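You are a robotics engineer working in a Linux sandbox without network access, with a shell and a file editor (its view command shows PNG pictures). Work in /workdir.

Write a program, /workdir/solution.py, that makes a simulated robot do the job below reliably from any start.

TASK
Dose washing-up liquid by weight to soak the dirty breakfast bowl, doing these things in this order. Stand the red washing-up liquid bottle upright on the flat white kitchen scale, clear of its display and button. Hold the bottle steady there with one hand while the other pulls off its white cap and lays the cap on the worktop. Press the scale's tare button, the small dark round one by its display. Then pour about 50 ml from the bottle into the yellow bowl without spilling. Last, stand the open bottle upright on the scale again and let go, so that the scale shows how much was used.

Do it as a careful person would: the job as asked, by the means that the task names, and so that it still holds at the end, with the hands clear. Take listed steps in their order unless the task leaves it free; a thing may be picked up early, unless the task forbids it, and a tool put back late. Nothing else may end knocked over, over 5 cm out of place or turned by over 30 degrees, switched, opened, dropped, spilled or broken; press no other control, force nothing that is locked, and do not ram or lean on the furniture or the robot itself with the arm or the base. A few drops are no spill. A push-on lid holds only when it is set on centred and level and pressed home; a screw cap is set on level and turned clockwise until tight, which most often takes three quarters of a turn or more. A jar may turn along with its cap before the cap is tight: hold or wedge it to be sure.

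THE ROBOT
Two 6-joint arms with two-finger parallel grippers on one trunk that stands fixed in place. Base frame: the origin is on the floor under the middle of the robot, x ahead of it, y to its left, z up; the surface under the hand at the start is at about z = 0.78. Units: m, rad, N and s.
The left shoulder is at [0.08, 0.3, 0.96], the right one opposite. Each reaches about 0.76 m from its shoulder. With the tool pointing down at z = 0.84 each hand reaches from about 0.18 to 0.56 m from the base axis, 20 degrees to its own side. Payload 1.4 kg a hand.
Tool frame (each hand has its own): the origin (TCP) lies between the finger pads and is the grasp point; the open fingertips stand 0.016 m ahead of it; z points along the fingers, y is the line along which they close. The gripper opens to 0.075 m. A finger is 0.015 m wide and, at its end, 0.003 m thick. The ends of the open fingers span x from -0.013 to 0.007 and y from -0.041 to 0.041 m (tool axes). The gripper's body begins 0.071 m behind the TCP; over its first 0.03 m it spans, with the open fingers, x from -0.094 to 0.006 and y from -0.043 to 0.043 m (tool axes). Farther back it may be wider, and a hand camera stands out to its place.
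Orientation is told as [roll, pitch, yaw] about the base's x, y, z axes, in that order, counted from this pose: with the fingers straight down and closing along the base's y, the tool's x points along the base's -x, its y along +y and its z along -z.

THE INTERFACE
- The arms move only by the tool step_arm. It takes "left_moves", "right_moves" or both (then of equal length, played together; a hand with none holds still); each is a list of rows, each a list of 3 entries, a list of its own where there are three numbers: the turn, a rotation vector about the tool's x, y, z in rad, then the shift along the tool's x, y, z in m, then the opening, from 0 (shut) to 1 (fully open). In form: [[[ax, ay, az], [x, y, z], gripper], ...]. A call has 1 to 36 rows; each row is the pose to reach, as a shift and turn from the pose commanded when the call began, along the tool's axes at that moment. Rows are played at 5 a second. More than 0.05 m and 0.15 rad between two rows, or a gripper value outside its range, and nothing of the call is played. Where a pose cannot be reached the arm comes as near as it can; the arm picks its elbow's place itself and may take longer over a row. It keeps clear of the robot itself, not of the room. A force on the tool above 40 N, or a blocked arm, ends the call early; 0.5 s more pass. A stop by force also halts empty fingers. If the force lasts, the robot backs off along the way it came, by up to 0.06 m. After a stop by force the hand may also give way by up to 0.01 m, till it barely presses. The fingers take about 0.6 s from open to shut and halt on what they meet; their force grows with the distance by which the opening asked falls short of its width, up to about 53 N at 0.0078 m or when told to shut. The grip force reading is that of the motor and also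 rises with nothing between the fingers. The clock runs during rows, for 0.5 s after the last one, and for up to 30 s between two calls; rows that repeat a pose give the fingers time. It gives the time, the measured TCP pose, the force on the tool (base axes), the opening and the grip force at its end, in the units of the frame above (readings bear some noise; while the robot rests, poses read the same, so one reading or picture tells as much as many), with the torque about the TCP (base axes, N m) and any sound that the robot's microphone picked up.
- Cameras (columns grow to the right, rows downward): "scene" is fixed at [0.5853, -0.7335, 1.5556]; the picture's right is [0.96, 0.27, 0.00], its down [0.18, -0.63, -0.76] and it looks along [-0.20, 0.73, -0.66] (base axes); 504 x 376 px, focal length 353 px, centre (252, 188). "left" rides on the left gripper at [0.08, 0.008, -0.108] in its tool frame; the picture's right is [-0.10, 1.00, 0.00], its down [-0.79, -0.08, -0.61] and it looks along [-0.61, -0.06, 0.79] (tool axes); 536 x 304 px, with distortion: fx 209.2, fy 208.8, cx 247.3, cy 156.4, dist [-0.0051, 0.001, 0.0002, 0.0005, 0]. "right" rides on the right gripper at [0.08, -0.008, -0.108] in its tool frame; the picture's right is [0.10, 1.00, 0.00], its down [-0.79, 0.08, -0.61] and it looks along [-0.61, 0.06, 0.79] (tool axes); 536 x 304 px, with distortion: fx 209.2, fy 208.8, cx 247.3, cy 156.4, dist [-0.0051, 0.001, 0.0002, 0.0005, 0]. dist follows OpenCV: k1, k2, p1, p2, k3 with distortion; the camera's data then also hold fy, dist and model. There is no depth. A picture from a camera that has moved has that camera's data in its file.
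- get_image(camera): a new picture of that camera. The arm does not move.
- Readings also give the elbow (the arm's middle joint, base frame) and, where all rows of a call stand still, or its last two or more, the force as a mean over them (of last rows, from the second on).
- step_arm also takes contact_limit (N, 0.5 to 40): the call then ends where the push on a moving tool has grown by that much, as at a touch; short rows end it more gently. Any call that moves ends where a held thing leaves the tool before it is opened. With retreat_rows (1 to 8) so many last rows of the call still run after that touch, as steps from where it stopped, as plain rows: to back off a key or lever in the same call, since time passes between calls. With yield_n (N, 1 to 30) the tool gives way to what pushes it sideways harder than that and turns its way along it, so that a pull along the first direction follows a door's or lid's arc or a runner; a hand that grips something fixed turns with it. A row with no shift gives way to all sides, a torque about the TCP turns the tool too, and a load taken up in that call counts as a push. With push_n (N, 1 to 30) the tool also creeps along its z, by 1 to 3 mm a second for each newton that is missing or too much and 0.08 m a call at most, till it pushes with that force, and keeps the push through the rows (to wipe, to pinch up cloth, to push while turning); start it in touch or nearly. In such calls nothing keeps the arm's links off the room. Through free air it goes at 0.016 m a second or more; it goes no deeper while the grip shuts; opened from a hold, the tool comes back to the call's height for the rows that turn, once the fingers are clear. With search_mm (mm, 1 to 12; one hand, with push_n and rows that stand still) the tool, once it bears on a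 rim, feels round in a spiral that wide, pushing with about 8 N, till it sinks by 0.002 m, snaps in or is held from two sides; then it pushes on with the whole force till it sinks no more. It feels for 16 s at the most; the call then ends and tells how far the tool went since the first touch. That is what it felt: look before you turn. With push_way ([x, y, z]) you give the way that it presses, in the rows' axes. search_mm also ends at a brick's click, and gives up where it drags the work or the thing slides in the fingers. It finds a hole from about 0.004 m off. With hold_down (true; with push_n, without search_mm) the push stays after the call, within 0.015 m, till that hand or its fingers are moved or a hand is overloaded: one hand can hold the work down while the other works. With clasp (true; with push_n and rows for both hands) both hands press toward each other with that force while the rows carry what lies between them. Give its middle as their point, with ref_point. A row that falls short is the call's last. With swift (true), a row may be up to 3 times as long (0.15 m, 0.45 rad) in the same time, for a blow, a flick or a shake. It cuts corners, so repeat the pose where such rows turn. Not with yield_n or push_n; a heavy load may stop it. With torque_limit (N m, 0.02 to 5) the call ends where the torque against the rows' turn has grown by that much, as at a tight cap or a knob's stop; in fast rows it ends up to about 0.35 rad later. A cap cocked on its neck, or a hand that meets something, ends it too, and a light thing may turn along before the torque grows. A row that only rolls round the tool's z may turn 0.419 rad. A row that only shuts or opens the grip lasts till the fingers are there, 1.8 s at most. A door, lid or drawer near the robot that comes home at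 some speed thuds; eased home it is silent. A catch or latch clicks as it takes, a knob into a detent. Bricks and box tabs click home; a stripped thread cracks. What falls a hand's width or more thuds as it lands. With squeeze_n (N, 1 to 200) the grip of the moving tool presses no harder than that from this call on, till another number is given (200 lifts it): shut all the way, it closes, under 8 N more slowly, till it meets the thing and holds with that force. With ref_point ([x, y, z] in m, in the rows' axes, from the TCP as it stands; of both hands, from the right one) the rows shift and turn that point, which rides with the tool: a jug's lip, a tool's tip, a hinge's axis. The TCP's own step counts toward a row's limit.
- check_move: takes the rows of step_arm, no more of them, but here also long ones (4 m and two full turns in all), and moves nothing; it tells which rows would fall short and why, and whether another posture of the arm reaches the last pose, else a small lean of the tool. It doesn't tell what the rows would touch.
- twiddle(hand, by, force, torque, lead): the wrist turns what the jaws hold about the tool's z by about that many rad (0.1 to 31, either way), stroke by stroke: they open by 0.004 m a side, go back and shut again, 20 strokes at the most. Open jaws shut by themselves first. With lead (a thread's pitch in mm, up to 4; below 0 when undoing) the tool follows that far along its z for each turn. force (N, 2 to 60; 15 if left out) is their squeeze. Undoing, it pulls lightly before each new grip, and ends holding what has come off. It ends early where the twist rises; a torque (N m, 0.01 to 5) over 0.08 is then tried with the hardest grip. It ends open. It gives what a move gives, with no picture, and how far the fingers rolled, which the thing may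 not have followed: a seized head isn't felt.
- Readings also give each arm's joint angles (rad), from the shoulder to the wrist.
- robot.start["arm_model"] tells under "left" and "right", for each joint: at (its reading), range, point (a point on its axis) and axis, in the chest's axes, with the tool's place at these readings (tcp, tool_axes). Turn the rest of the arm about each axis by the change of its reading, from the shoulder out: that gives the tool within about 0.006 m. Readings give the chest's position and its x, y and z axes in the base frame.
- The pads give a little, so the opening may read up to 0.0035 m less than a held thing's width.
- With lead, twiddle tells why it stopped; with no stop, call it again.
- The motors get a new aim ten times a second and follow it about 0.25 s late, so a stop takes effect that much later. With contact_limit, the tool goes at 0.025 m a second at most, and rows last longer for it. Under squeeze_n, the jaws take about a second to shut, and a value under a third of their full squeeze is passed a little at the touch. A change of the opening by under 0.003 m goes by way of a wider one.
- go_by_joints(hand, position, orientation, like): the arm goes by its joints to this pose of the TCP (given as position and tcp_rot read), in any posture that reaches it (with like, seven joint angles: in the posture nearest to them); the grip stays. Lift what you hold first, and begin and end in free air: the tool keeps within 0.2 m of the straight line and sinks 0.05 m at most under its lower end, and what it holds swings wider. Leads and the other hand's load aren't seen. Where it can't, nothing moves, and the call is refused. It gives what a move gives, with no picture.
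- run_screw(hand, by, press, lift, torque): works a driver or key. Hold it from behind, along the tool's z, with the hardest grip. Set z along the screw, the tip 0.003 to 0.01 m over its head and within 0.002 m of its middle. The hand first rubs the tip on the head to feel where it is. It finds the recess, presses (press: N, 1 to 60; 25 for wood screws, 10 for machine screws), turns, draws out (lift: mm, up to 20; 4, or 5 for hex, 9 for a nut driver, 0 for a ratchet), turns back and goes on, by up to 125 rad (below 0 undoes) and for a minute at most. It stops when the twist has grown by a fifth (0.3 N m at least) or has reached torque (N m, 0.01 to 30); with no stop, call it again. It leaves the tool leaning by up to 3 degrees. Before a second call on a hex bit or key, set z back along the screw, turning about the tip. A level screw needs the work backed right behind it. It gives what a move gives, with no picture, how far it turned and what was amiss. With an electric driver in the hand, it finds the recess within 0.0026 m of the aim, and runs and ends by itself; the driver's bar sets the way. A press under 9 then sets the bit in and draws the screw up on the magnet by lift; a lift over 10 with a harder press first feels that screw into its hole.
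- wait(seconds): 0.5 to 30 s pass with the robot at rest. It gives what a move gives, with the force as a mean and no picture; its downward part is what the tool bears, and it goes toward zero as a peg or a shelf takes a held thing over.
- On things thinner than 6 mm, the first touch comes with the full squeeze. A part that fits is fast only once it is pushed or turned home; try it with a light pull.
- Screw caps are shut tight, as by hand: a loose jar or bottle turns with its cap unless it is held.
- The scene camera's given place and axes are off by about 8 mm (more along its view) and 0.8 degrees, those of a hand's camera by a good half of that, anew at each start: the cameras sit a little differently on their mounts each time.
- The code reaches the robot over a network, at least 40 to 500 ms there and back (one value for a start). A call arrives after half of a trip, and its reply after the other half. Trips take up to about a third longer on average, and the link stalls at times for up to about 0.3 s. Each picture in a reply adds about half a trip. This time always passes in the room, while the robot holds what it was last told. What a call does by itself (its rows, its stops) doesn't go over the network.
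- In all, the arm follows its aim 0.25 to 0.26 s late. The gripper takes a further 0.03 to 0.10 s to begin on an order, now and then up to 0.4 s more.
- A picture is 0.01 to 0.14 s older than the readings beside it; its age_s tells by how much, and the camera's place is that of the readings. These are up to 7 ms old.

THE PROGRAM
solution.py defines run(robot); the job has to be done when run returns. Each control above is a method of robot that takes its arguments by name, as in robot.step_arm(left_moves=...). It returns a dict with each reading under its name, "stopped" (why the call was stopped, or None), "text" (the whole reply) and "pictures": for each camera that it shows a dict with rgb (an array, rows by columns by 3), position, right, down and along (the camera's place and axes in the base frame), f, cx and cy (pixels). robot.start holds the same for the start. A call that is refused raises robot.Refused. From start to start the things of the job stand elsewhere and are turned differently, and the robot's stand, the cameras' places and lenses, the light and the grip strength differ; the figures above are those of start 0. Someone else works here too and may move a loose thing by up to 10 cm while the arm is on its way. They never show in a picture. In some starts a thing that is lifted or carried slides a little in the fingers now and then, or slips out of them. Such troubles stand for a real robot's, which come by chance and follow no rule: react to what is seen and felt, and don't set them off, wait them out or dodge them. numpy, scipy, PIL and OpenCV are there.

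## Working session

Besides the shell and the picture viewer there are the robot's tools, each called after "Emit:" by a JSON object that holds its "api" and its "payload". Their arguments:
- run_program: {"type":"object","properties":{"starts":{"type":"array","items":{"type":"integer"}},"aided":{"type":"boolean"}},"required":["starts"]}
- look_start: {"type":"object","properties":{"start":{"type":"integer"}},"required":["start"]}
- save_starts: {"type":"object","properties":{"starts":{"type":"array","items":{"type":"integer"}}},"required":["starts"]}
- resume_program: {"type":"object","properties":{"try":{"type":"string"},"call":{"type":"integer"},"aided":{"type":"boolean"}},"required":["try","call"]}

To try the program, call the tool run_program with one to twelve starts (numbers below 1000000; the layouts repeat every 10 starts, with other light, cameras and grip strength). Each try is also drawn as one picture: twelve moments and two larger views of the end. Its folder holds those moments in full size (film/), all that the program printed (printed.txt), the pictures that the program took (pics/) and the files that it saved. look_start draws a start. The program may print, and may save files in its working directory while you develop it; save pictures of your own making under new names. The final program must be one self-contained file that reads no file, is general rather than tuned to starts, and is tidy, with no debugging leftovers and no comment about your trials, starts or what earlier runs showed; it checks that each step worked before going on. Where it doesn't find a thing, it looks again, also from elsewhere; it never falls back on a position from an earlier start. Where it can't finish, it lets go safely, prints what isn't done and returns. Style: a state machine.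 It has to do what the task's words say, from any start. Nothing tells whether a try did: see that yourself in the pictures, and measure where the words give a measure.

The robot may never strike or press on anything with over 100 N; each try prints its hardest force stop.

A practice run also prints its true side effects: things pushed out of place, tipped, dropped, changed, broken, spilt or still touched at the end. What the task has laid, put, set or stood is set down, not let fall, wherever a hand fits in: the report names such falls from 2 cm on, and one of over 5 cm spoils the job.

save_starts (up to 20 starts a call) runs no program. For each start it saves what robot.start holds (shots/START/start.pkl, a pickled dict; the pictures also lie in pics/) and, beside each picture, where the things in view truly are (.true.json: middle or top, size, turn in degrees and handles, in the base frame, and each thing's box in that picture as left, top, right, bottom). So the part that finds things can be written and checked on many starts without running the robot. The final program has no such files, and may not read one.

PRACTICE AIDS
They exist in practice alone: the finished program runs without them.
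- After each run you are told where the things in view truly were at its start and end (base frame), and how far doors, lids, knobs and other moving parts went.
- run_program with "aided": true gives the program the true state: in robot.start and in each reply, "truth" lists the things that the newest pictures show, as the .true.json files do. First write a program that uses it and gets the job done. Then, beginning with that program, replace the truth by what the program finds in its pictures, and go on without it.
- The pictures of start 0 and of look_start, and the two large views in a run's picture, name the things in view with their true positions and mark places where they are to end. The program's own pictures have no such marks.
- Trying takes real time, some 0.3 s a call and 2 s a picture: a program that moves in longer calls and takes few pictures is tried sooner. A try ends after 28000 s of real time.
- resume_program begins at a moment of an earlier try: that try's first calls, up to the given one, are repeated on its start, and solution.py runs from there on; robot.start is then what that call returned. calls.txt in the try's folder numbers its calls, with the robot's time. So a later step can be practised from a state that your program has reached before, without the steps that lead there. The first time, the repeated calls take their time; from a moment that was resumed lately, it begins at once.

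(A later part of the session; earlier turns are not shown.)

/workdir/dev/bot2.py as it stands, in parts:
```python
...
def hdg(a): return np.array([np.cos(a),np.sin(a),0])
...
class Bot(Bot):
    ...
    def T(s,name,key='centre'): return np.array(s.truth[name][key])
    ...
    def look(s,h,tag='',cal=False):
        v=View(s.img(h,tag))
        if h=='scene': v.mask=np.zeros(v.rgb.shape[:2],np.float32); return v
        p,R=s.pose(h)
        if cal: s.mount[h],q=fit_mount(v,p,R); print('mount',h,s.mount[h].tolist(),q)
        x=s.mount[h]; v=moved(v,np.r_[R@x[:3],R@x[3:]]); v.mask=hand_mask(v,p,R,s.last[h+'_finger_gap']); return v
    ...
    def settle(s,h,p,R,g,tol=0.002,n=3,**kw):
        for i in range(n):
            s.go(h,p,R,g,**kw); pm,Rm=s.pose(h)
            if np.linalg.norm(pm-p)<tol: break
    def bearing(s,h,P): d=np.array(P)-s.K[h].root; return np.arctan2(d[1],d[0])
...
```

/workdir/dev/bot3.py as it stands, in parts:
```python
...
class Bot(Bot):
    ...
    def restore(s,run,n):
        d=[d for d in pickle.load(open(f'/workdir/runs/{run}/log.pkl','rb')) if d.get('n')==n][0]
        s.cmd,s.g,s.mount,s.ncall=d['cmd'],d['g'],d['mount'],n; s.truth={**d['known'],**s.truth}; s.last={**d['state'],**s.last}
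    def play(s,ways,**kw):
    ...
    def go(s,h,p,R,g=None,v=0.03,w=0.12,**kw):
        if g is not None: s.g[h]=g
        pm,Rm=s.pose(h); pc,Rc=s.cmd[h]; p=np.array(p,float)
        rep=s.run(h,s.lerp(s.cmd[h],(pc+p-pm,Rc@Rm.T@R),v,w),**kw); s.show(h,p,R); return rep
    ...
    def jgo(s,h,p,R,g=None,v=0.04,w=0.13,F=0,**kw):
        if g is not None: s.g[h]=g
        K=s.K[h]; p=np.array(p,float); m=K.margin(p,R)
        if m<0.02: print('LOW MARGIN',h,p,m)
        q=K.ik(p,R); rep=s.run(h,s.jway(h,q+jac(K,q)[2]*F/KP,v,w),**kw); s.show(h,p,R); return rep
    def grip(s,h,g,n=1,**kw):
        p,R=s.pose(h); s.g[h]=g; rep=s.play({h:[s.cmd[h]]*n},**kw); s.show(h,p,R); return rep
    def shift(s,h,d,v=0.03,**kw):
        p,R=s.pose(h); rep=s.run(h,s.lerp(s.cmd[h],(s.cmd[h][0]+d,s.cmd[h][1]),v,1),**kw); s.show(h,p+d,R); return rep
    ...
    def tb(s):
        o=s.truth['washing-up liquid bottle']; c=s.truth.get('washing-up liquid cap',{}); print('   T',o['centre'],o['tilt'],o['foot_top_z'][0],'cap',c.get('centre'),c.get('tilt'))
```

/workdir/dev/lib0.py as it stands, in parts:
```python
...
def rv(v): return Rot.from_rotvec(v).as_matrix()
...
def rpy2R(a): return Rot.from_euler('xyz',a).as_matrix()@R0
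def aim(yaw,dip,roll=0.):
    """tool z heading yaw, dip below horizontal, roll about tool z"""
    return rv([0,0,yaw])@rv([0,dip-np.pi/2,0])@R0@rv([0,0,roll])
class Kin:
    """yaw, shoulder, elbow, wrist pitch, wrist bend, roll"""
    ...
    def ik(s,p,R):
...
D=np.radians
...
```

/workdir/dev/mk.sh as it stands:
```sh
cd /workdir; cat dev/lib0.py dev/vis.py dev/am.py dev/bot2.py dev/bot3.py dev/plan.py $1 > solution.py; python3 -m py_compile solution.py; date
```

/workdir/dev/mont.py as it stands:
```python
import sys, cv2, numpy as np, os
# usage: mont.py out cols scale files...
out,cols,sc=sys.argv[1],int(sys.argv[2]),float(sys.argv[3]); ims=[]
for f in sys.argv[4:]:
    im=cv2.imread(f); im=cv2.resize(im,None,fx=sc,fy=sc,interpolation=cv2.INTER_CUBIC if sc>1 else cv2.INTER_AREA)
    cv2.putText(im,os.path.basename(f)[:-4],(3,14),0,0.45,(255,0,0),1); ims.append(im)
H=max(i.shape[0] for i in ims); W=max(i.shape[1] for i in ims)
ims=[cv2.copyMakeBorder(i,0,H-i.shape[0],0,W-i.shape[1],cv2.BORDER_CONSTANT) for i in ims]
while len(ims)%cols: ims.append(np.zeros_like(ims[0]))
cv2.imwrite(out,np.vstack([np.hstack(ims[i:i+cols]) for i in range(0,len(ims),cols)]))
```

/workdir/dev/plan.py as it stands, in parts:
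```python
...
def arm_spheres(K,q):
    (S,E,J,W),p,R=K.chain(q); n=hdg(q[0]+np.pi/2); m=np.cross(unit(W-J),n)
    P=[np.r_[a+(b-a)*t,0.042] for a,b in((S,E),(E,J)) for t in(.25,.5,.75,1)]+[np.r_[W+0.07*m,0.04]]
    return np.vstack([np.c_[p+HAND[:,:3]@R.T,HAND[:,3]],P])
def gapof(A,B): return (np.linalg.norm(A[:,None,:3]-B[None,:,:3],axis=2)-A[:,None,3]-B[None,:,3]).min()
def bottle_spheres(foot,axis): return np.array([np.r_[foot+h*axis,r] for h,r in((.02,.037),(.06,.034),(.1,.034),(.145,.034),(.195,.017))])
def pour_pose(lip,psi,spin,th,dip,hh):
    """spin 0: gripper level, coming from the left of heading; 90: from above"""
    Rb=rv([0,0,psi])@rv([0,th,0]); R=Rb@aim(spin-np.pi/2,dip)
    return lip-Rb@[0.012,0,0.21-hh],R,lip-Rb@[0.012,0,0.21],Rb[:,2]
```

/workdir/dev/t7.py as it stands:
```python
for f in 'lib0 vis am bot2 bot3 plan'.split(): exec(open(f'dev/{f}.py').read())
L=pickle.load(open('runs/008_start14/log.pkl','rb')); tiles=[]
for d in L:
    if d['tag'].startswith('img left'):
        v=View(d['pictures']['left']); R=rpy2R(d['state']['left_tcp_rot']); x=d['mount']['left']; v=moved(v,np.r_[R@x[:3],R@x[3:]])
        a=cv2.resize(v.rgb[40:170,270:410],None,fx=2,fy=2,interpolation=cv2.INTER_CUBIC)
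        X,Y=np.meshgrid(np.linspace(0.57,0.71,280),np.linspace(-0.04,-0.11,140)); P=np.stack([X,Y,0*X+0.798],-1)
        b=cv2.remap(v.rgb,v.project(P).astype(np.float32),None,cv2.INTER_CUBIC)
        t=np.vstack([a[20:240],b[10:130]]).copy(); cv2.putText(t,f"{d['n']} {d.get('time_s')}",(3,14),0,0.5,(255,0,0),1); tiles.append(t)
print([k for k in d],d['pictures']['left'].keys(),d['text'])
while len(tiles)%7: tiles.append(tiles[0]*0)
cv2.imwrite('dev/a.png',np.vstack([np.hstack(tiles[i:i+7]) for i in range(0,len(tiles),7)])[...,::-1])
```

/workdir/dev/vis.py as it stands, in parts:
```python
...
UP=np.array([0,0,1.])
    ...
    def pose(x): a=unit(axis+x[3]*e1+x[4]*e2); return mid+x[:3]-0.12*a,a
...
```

View /workdir/dev/a.png

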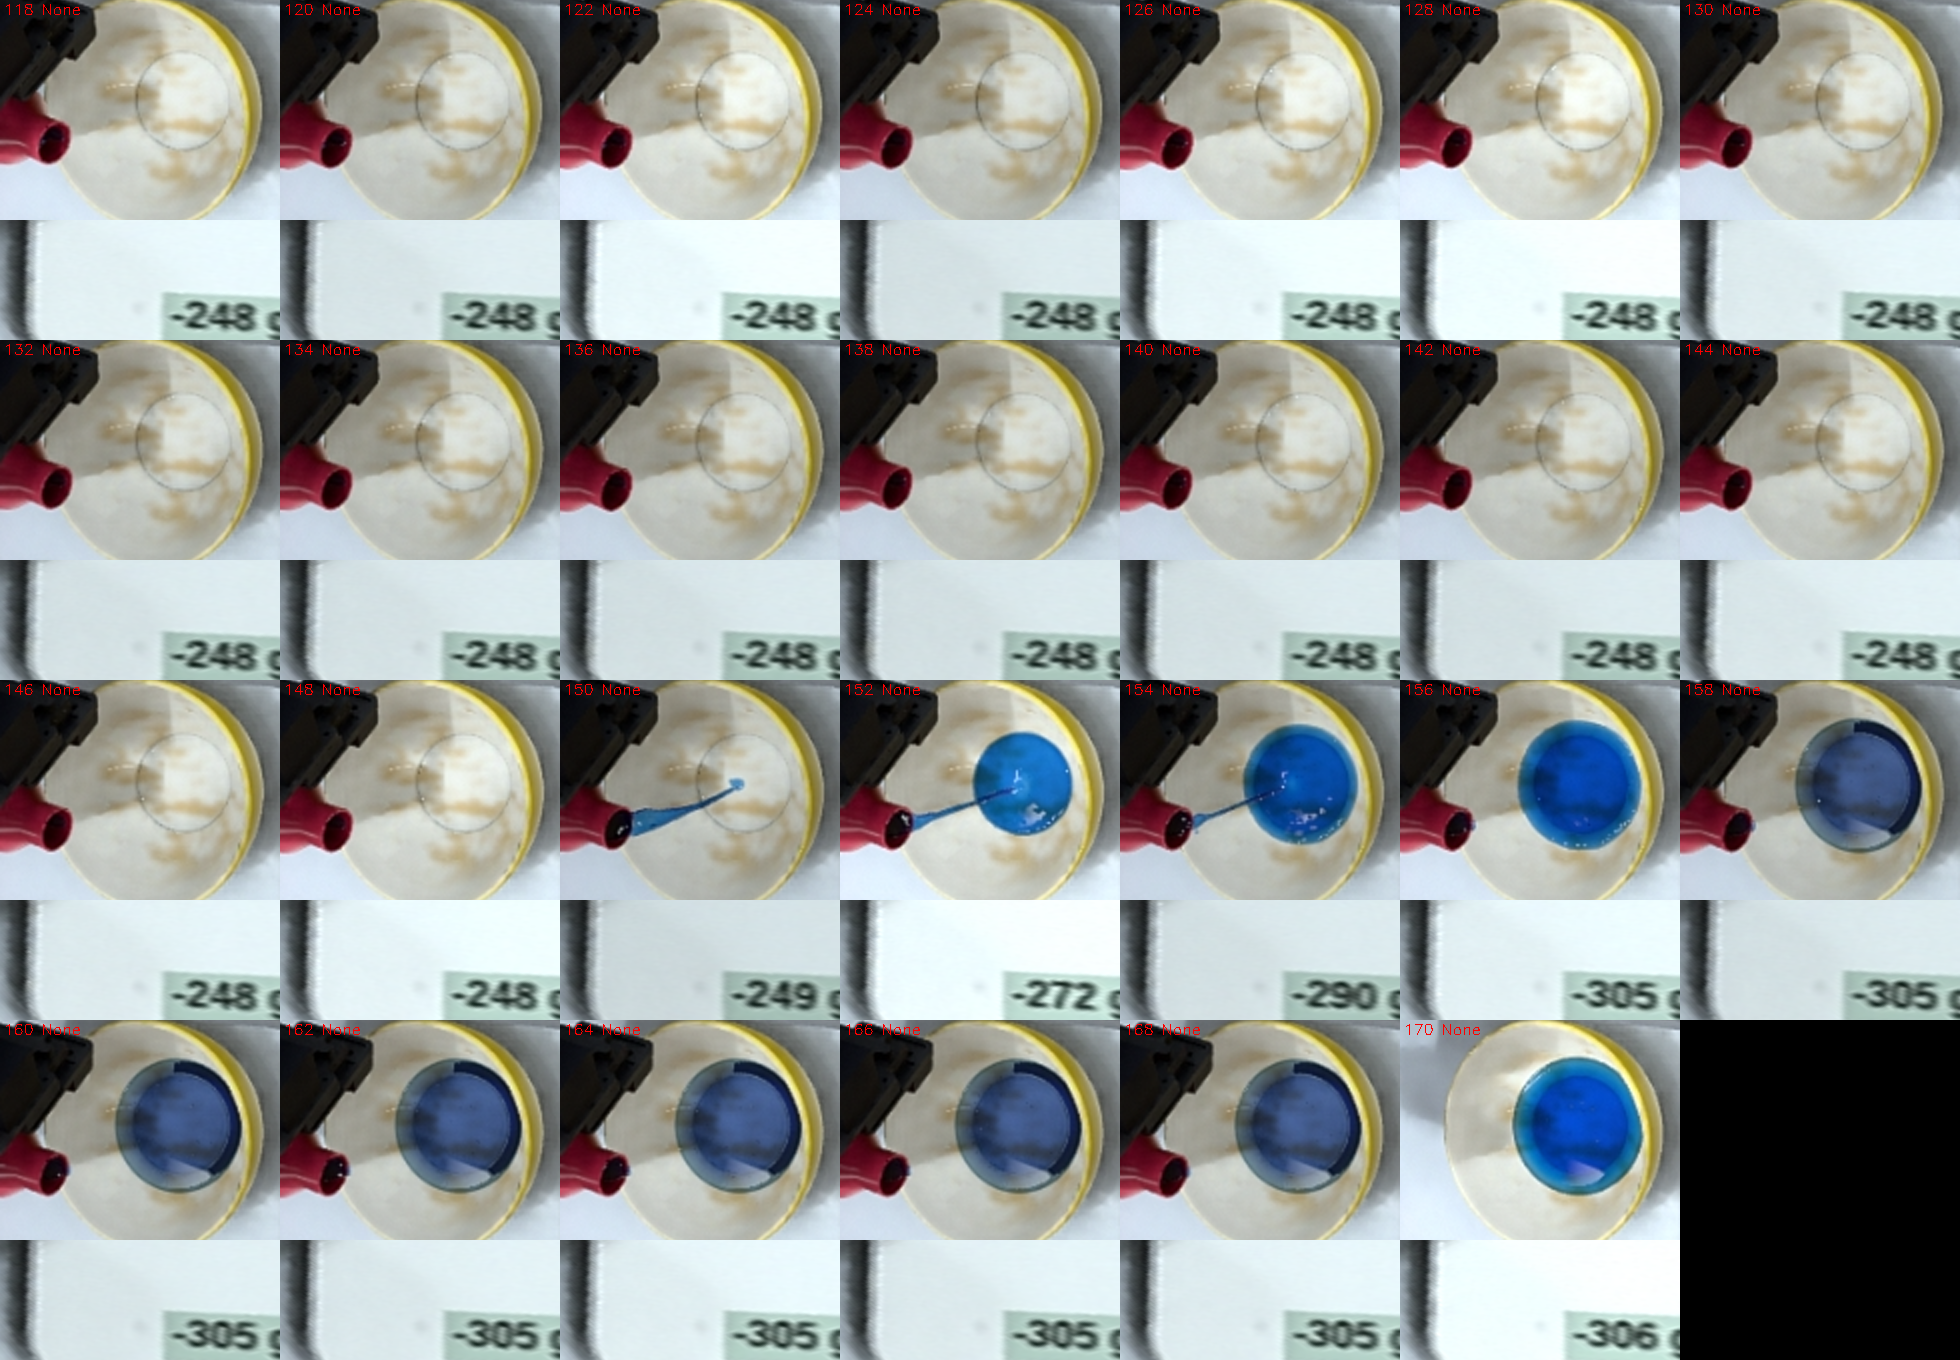

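```bash
cd /workdir && cat > dev/e7.py <<'EOF'
def main(b,robot):
    b.restore('007_start14',114); dip=D(14); hh=0.105
    C=b.T('breakfast bowl'); C[2]=0.8; psi=b.bearing('right',C)+D(75)
    PP=lambda th: pour_pose(C+UP*np.interp(th,[0,45,60,80,90],[.29,.235,.18,.12,.10]),psi,D(35),D(th),dip,hh)[:2]
    def lk():
        b.look('left','pour'); print('   look',b.ncall)
    b.go('right',*PP(80),w=0.1); b.go('right',*PP(87),w=0.06); b.tb(); lk()
    lip=C+UP*0.10; p0,Ra=b.cmd['right']; ax=hdg(psi+np.pi/2)
    def at(th): A=rv(ax*D(th-87)); return lip+A@(p0-lip),A@Ra
    for th,n in ((90,3),(91,3),(92,3),(93,3),(94,3),(94,3),(94.5,1),(95,1),(95,1),(95.5,1),(96,0),(96,0),(96.5,0),(97,0),(97,1),(97.5,1),(98,1)):
        b.play({'right':[at(th-4),at(th-2),at(th-0.7),at(th)]+[at(th)]*n+[at(th-3),at(th-6)]+[at(th-6)]*3}); print('dip',th,n,end=''); lk()
    b.go('right',*PP(60),w=0.08); lk()
    for th in (30,0): b.jgo('right',*PP(th),F=2.3)
    S=b.T('kitchen scale pan','top'); yaw=b.bearing('right',S); R=aim(yaw,dip); p=S+hh*UP
    b.jgo('right',p+0.07*UP,R,F=2.3,v=0.02); b.settle('right',p+0.025*UP,R,0,tol=0.003); b.tb()
    for i in range(9):
        z=b.pose('right')[0][2]; b.shift('right',-0.006*UP); b.tb()
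        if i>1 and z-b.pose('right')[0][2]<0.002: break
    lk(); b.grip('right',1); b.tb(); lk(); b.shift('right',-0.1*hdg(yaw)+0.01*UP); b.tb(); lk(); b.look('right')
EOF
sh dev/mk.sh dev/e7.py
```

```text
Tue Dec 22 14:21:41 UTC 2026
```

Emit:
{"api": "resume_program", "payload": {"try": "007_start14", "call": 114, "aided": true}}

```text
start 14: the program ran to its end; ended at 188 s after 54 calls; force stops 0; side effects: washing up liquid was dropped, not set down; picture: runs/009_start14/film.png
truly, at the start (base frame, m): washing-up liquid bottle middle [0.476, 0.284, 0.885], turned -67.0 degrees; kitchen scale pan top [0.64, 0.028, 0.798], turned 0.0 degrees; kitchen scale tare button middle [0.695, -0.076, 0.799], slid to -0.0 (shut 0.0, open 0.002); breakfast bowl middle [0.436, -0.183, 0.814], turned 100.0 degrees; washing-up liquid cap middle [0.476, 0.284, 0.985], turned -67.0 degrees; apple middle [0.68, -0.27, 0.813], turned -90.0 degrees; lid middle [0.695, -0.51, 0.839], turned -90.0 degrees; food box middle [0.695, -0.51, 0.81], turned -90.0 degrees; top pan unit pan drawer middle [0.679, -0.42, 0.668], slid to 0.0 (shut 0.0, open 0.595); kitchen scale middle [0.64, 0.01, 0.789], turned 0.0 degrees; rice cooker heat dial middle [0.783, -0.45, 0.832], turned to 210.0 degrees (shut 210.0, open 0.0); tea bag middle [0.72, 0.345, 0.791]; saucer middle [0.72, 0.345, 0.79], turned -90.0 degrees
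truly, at the end (base frame, m): washing-up liquid bottle middle [0.621, -0.045, 0.903], turned -112.0 degrees; kitchen scale pan top [0.64, 0.028, 0.798], turned 0.0 degrees; kitchen scale tare button middle [0.695, -0.076, 0.799], slid to -0.0 (shut 0.0, open 0.002); breakfast bowl middle [0.436, -0.183, 0.814], turned 100.0 degrees; washing-up liquid cap middle [0.474, -0.01, 0.789], turned -129.0 degrees; kitchen scale middle [0.64, 0.01, 0.789], turned 0.0 degrees; apple middle [0.68, -0.27, 0.813], turned -90.0 degrees; dial middle [0.92, -0.15, 0.828], turned to 0.0 degrees (shut 0.0, open 355.0); kitchen timer middle [0.92, -0.15, 0.797], turned -90.0 degrees
truly, parts that move: kitchen scale tare button slides from 0 (shut) to 2 (open) mm: -0 at the start, -0 to -0 on the way, -0 at the end; top pan unit pan drawer slides from 0 (shut) to 595 (open) mm: 0 at the start, 0 to 0 on the way, 0 at the end; rice cooker heat dial turns from 210 (shut) to 0 (open) degrees: 210 at the start, 210 to 210 on the way, 210 at the end; dial turns from 0 (shut) to 355 (open) degrees: 0 at the start, 0 to 0 on the way, 0 at the end
ff [ 0 -14 -14 -32 2 0 ] F [ -1.8 1.1 -4.8 ] gap 0.0647
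#155 t=176.0 r [0.4394 -0.1947 0.9952] err [2.9 0.3 10.2] 1.5d off [ -3 3 3 -49 12 2 ] F [ 0.1 1.7 3.5 ] gap 0.0647
    !! right hand out of reach, approached as far as the arm can: row 13 (row 13: the arm would meet the other arm; short by 0.005 m and 0.0 rad)
#156 t=179.2 r [0.6122 -0.0447 1.0072] err [-27.8 -72.7 34.2] 2.9d off [ 120 241 -321 17 -155 50 ] F [ -7.4 -3.2 -2.5 ] gap 0.0647
    !! right hand out of reach, approached as far as the arm can: row 1 (row 1: the arm would meet the other arm; short by 0.027 m and 0.017 rad)
#157 t=180.1 r [0.6122 -0.0446 1.0074] err [-27.8 -72.6 79.4] 2.9d off [ 215 645 -777 97 -285 91 ] F [ -5.4 -2.6 -2.5 ] gap 0.0647
    !! right hand out of reach, approached as far as the arm can: row 1 (row 1: the arm would meet the other arm; short by 0.028 m and 0.017 rad)
#158 t=180.9 r [0.6122 -0.0445 1.0074] err [-27.8 -72.5 79.4] 3.0d off [ None ] F [ -4.8 -2.4 -1.5 ] gap 0.0647
    !! right hand out of reach, approached as far as the arm can: row 1 (row 1: the arm would meet the other arm; short by 0.027 m and 0.017 rad)
#159 t=181.8 r [0.6122 -0.0445 1.0074] err [-27.8 -72.5 79.4] 3.0d off [ None ] F [ -5.2 -2.0 -2.6 ] gap 0.0647
   T [0.613, -0.046, 1.003] 2 0.897 cap [0.474, -0.01, 0.789] 0
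#160 t=182.6 r [0.6124 -0.0444 1.0040] err [0.2 0.1 2.6] 0.3d off [ None ] F [ -3.9 -0.9 -2.8 ] gap 0.0647
   T [0.613, -0.046, 1.0] 2 0.894 cap [0.474, -0.01, 0.789] 0
    !! right hand out of reach, approached as far as the arm can: row 1 (row 1: the arm would meet the other arm; short by 0.006 m and 0.0 rad)
#161 t=183.4 r [0.6124 -0.0444 1.0041] err [0.0 0.0 6.1] 0.0d off [ None ] F [ -3.2 -1.4 -0.6 ] gap 0.0647
   T [0.613, -0.046, 1.0] 2 0.894 cap [0.474, -0.01, 0.789] 0
    !! right hand out of reach, approached as far as the arm can: row 1 (row 1: the arm would meet the other arm; short by 0.006 m and 0.0 rad)
#162 t=184.3 r [0.6124 -0.0443 1.0041] err [0.0 0.1 6.0] 0.0d off [ None ] F [ -3.5 -1.8 -1.3 ] gap 0.0647
   T [0.613, -0.046, 1.0] 2 0.894 cap [0.474, -0.01, 0.789] 0
   look 163
    !! heard: thud
#164 t=185.5 r [0.6142 -0.0439 1.0076] err [1.8 0.4 3.5] 0.9d off [ None ] F [ -4.1 -2.0 -0.9 ] gap 0.0751
   T [0.621, -0.045, 0.903] 0 0.798 cap [0.474, -0.01, 0.789] 0
   look 165
#166 t=187.1 r [0.5499 -0.1071 1.0171] err [22.7 -14.0 -0.5] 2.9d off [ None ] F [ 12.8 5.6 -1.8 ] gap 0.075
   T [0.621, -0.045, 0.903] 0 0.798 cap [0.474, -0.01, 0.789] 0
   look 167
```

```bash
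cd /workdir && sed -i "s#runs/008_start14#runs/'+__import__('sys').argv[1]+'#; s/np.linspace(0.57,0.71,280)/np.linspace(0.61,0.75,280)/; s/np.linspace(-0.04,-0.11,140)/np.linspace(-0.055,-0.125,140)/" dev/t7.py && python3 dev/t7.py 009_start14 >/dev/null; grep -A0 '^dip' runs/009_start14/printed.txt | tr '\n' ';'; python3 -c "
import cv2; a=cv2.imread('dev/a.png'); cv2.imwrite('dev/a.png',cv2.resize(a[:1020],None,fx=0.8,fy=0.8,interpolation=cv2.INTER_AREA))"
```

```text
dip 90 3   look 119;dip 91 3   look 121;dip 92 3   look 123;dip 93 3   look 125;dip 94 3   look 127;dip 94 3   look 129;dip 94.5 1   look 131;dip 95 1   look 133;dip 95 1   look 135;dip 95.5 1   look 137;dip 96 0   look 139;dip 96 0   look 141;dip 96.5 0   look 143;dip 97 0   look 145;dip 97 1   look 147;dip 97.5 1   look 149;dip 98 1   look 151;Traceback (most recent call last):
  File "/workdir/dev/t7.py", line 10, in <module>
    print([k for k in d],d['pictures']['left'].keys(),d['text'])
                         ~~~~~~~~~~~~~^^^^^^^^
KeyError: 'left'
```

View /workdir/dev/a.png

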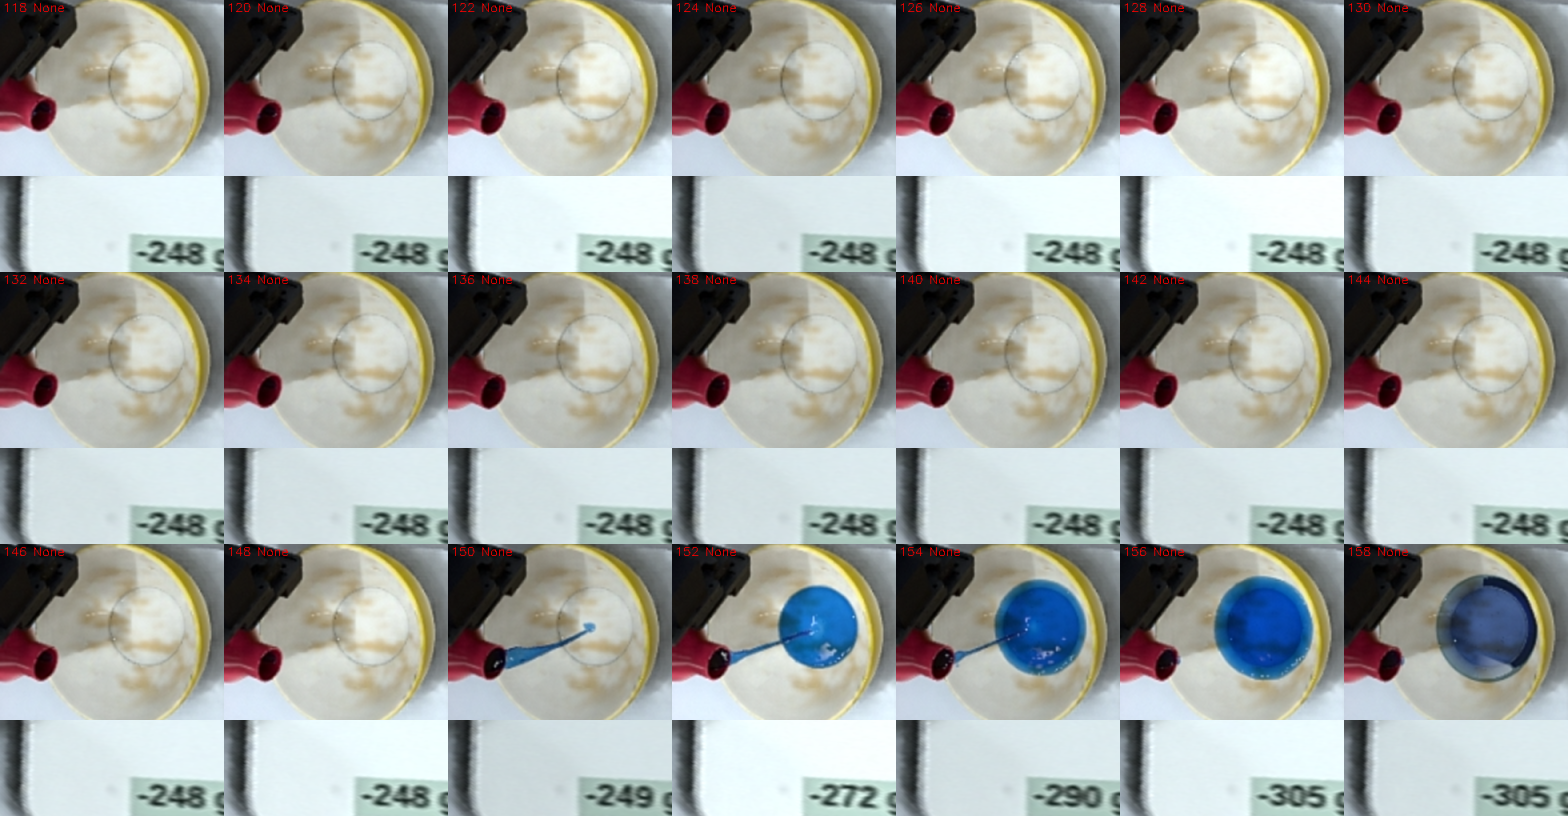

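```bash
cd /workdir && sed -i '/^print(\[k for k in d\]/d' dev/t7.py && python3 dev/t7.py 009_start14; python3 -c "
import cv2; a=cv2.imread('dev/a.png'); cv2.imwrite('dev/a.png',cv2.resize(a,None,fx=0.7,fy=0.7,interpolation=cv2.INTER_AREA))"
```

```text
(no output)
```

View /workdir/dev/a.png

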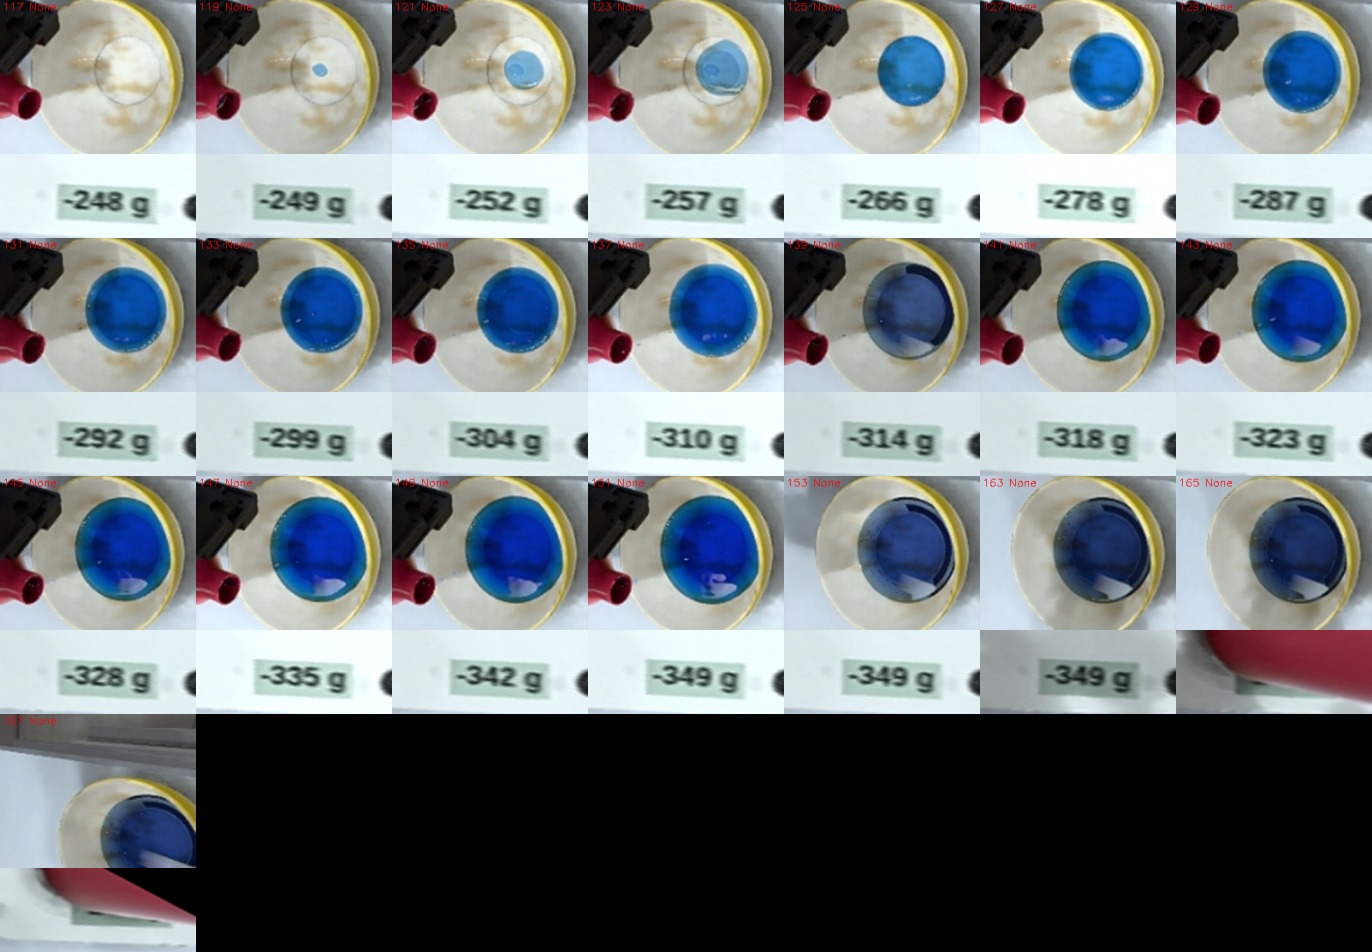

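```bash
cd /workdir
cat > dev/t8.py <<'EOF'
for f in 'lib0 vis am bot2 bot3 plan'.split(): exec(open(f'dev/{f}.py').read())
import json,glob
def truth(k):
    T={}
    for kk in (k%10,k%10+10):
      for f in glob.glob(f'/workdir/shots/{kk}/pics/*.true.json'):
        d=json.load(open(f)); d=d['things'] if isinstance(d,dict) else d
        for o in d: T[o['name']]=o
    return T
if __name__=='__main__':
  for s in range(14):
    d=pickle.load(open(f'shots/{s}/start.pkl','rb')); T=truth(s); B=np.array(T['washing-up liquid bottle']['centre']); K=Kin(d['arm_model']['left'],np.array(d['chest position']))
    p=np.array(d['left_position']); R=rpy2R(d['left_tcp_rot']); bs=bottle_spheres(B-.105*UP,UP)
    print(s,p.round(2),np.round(d['left_tcp_rot'],1),np.round(d['right_position'],2),np.round(d['right_tcp_rot'],1),B,T['breakfast bowl']['centre'],d['chest position'][2],[round(gapof(arm_spheres(K,K.ik(p+z*UP,R)),bs),3) for z in (0,.03,.06,.09,.12)])
EOF
python3 dev/t8.py | sed 's/np.float64//g'; python3 dev/mont.py dev/a.png 3 1 runs/005_start14/pics/00[47]_*.png runs/005_start14/pics/011_left.png runs/005_start14/pics/015_left.png runs/005_start14/pics/041_right.png runs/005_start14/pics/05[148]_right.png runs/005_start14/pics/06[69]_right.png runs/005_start14/pics/072_right.png runs/005_start14/pics/081_right.png
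```

```text
0 [0.31 0.3  0.89] [ 0. -0.  0.] [ 0.4  -0.3   0.89] [-0. -0.  0.] [0.498 0.271 0.885] [0.514, -0.326, 0.814] 0.9598 [(0.058), (0.078), (0.087), (0.101), (0.119)]Traceback (most recent call last):
  File "/workdir/dev/t8.py", line 14, in <module>
    print(s,p.round(2),np.round(d['left_tcp_rot'],1),np.round(d['right_position'],2),np.round(d['right_tcp_rot'],1),B,T['breakfast bowl']['centre'],d['chest position'][2],[round(gapof(arm_spheres(K,K.ik(p+z*UP,R)),bs),3) for z in (0,.03,.06,.09,.12)])
                                                                                                                                                                                        ~~~~~~~~~~~^^^^^^^^^^^^^^^^^^
  File "<string>", line 3, in arm_spheres
  File "<string>", line 36, in chain
TypeError: unsupported operand type(s) for -: 'NoneType' and 'float'
```

View /workdir/dev/a.png

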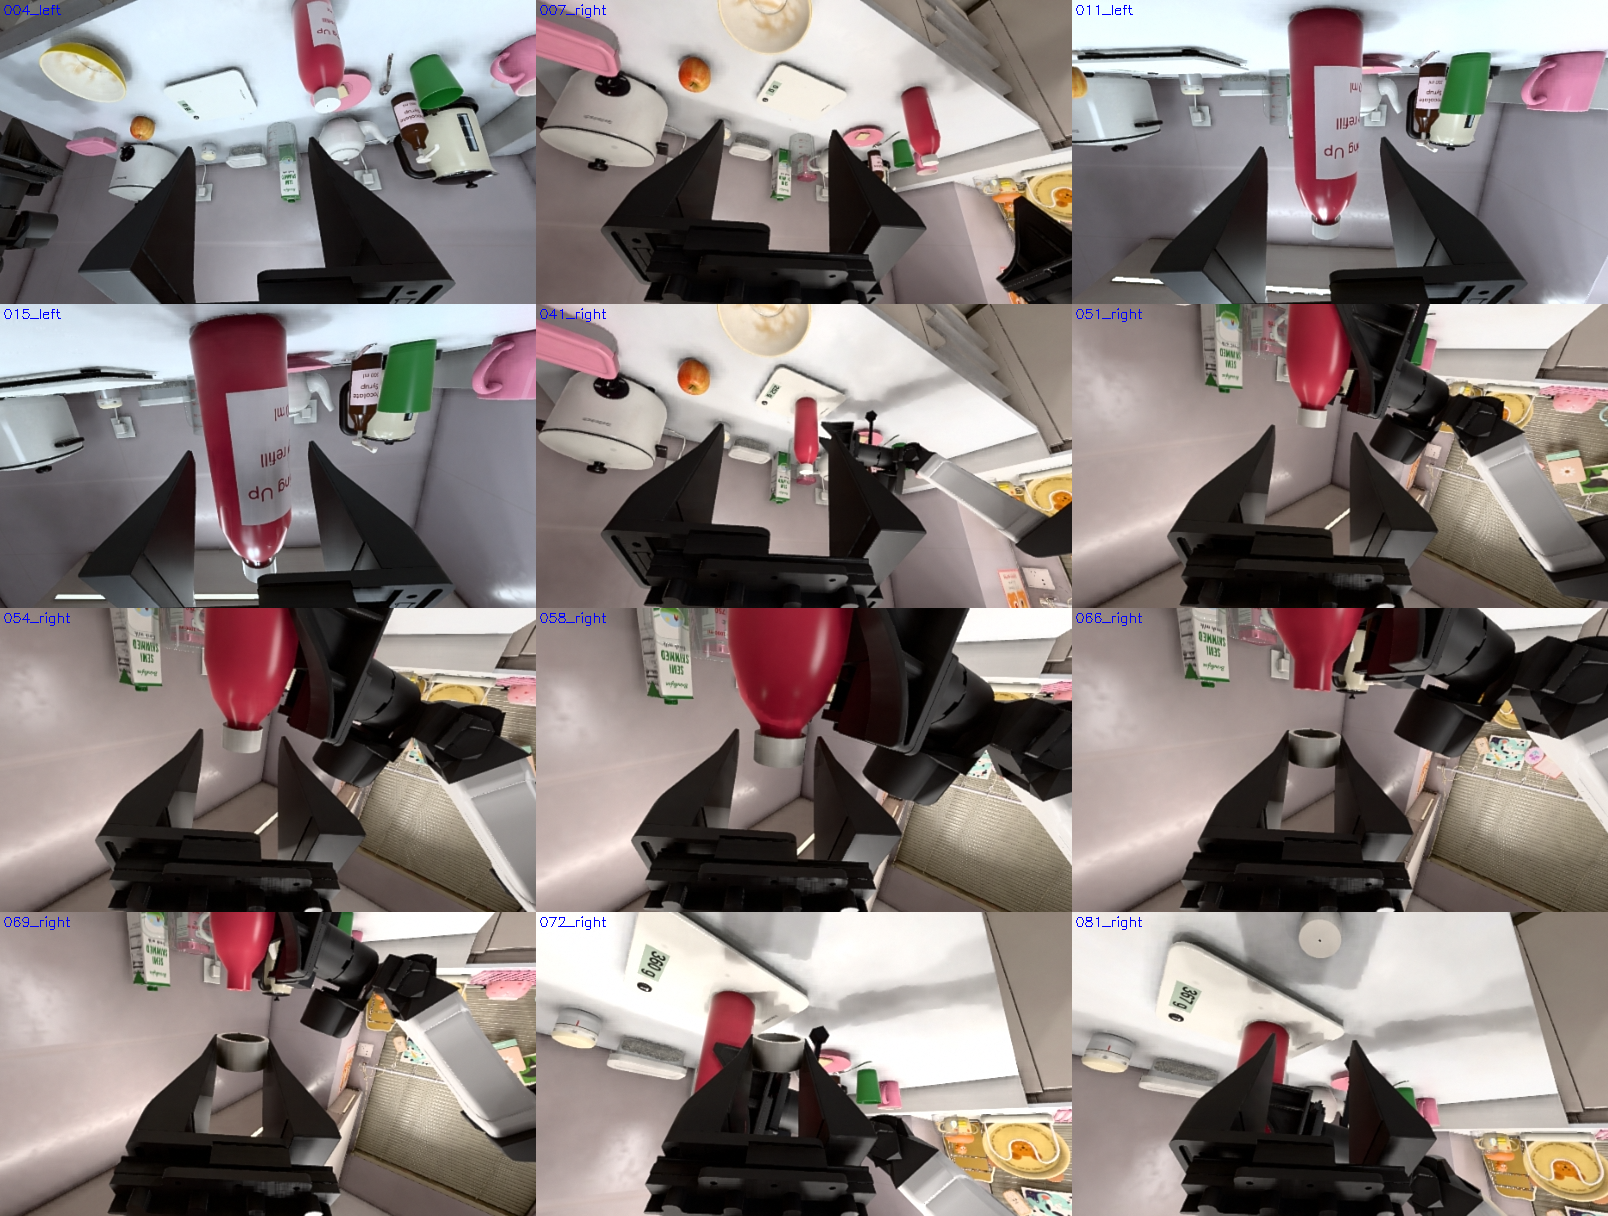

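```bash
cd /workdir && sed -i 's/for z in (0,.03,.06,.09,.12)\]/for z in (0,.03,.06,.09,.12) if K.ik(p+z*UP,R) is not None]/' dev/t8.py && python3 dev/t8.py | sed 's/np.float64//g'; python3 dev/mont.py dev/a.png 4 0.8 shots/{1,7,11,17}/pics/000_scene.png shots/{1,7,11,17}/pics/000_left.png  shots/{2,3,8,9}/pics/000_scene.png
```

```text
0 [0.31 0.3  0.89] [ 0. -0.  0.] [ 0.4  -0.3   0.89] [-0. -0.  0.] [0.498 0.271 0.885] [0.514, -0.326, 0.814] 0.9598 [(0.058), (0.078), (0.087), (0.101), (0.119)]
1 [0.5  0.3  0.89] [ 0. -0.  0.] [ 0.4  -0.3   0.88] [0. 0. 0.] [0.398 0.266 0.885] [0.335, -0.252, 0.814] 0.9601 [(0.008), (0.029), (0.054)]
2 [0.28 0.58 0.89] [ 0. -0.  0.] [ 0.4  -0.3   0.88] [-0. -0.  0.] [0.436 0.319 0.885] [0.487, -0.276, 0.814] 0.96 [(0.173), (0.179), (0.189), (0.199), (0.21)]
3 [0.31 0.3  0.89] [-0. -0. -0.] [ 0.4  -0.3   0.89] [-0. -0.  0.] [0.45  0.284 0.885] [0.424, -0.259, 0.814] 0.9602 [(0.028), (0.037), (0.053), (0.072), (0.095)]
4 [0.31 0.3  0.88] [ 0. -0.  0.] [ 0.4  -0.3   0.88] [-0.  0.  0.] [0.476 0.284 0.885] [0.436, -0.183, 0.814] 0.9599 [(0.04), (0.062), (0.071), (0.086), (0.106)]
5 [0.31 0.3  0.88] [-0. -0.  0.] [ 0.39 -0.3   0.88] [0. 0. 0.] [0.485 0.211 0.885] [0.54, -0.287, 0.814] 0.96 [(0.058), (0.07), (0.078), (0.092), (0.111)]
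6 [0.31 0.3  0.89] [ 0. -0. -0.] [ 0.4  -0.3   0.89] [-0. -0.  0.] [0.471 0.287 0.885] [0.448, -0.214, 0.814] 0.9598 [(0.037), (0.057), (0.07), (0.085), (0.105)]
7 [0.5  0.3  0.89] [-0. -0. -0.] [ 0.4  -0.3   0.88] [0. 0. 0.] [0.403 0.222 0.885] [0.482, -0.293, 0.814] 0.9599 [(0.048), (0.06), (0.064)]
8 [0.26 0.59 0.89] [ 0. -0.  0.] [ 0.4  -0.3   0.88] [ 0. -0.  0.] [0.444 0.301 0.885] [0.436, -0.174, 0.814] 0.96 [(0.206), (0.211), (0.22), (0.231), (0.24)]
9 [0.4  0.3  0.88] [ 0. -0.  0.] [ 0.4  -0.3   0.88] [-0. -0.  0.] [0.558 0.229 0.885] [0.488, -0.33, 0.814] 0.9601 [(0.037), (0.049), (0.058), (0.074), (0.096)]
10 [0.31 0.3  0.88] [ 0. -0.  0.] [ 0.4  -0.3   0.88] [ 0. -0.  0.] [0.498 0.271 0.885] [0.514, -0.326, 0.814] 0.9601 [(0.057), (0.078), (0.087), (0.1), (0.118)]
11 [0.5  0.3  0.89] [0. 0. 0.] [ 0.4  -0.3   0.88] [0. 0. 0.] [0.398 0.266 0.885] [0.335, -0.252, 0.814] 0.9602 [(0.009), (0.029), (0.054)]
12 [0.28 0.58 0.89] [ 0. -0.  0.] [ 0.4  -0.3   0.89] [-0. -0.  0.] [0.436 0.319 0.885] [0.487, -0.276, 0.814] 0.9601 [(0.174), (0.18), (0.19), (0.2), (0.211)]
13 [0.31 0.3  0.89] [-0. -0. -0.] [ 0.4  -0.3   0.88] [ 0. -0.  0.] [0.45  0.284 0.885] [0.424, -0.259, 0.814] 0.96 [(0.028), (0.038), (0.052), (0.07), (0.093)]
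```

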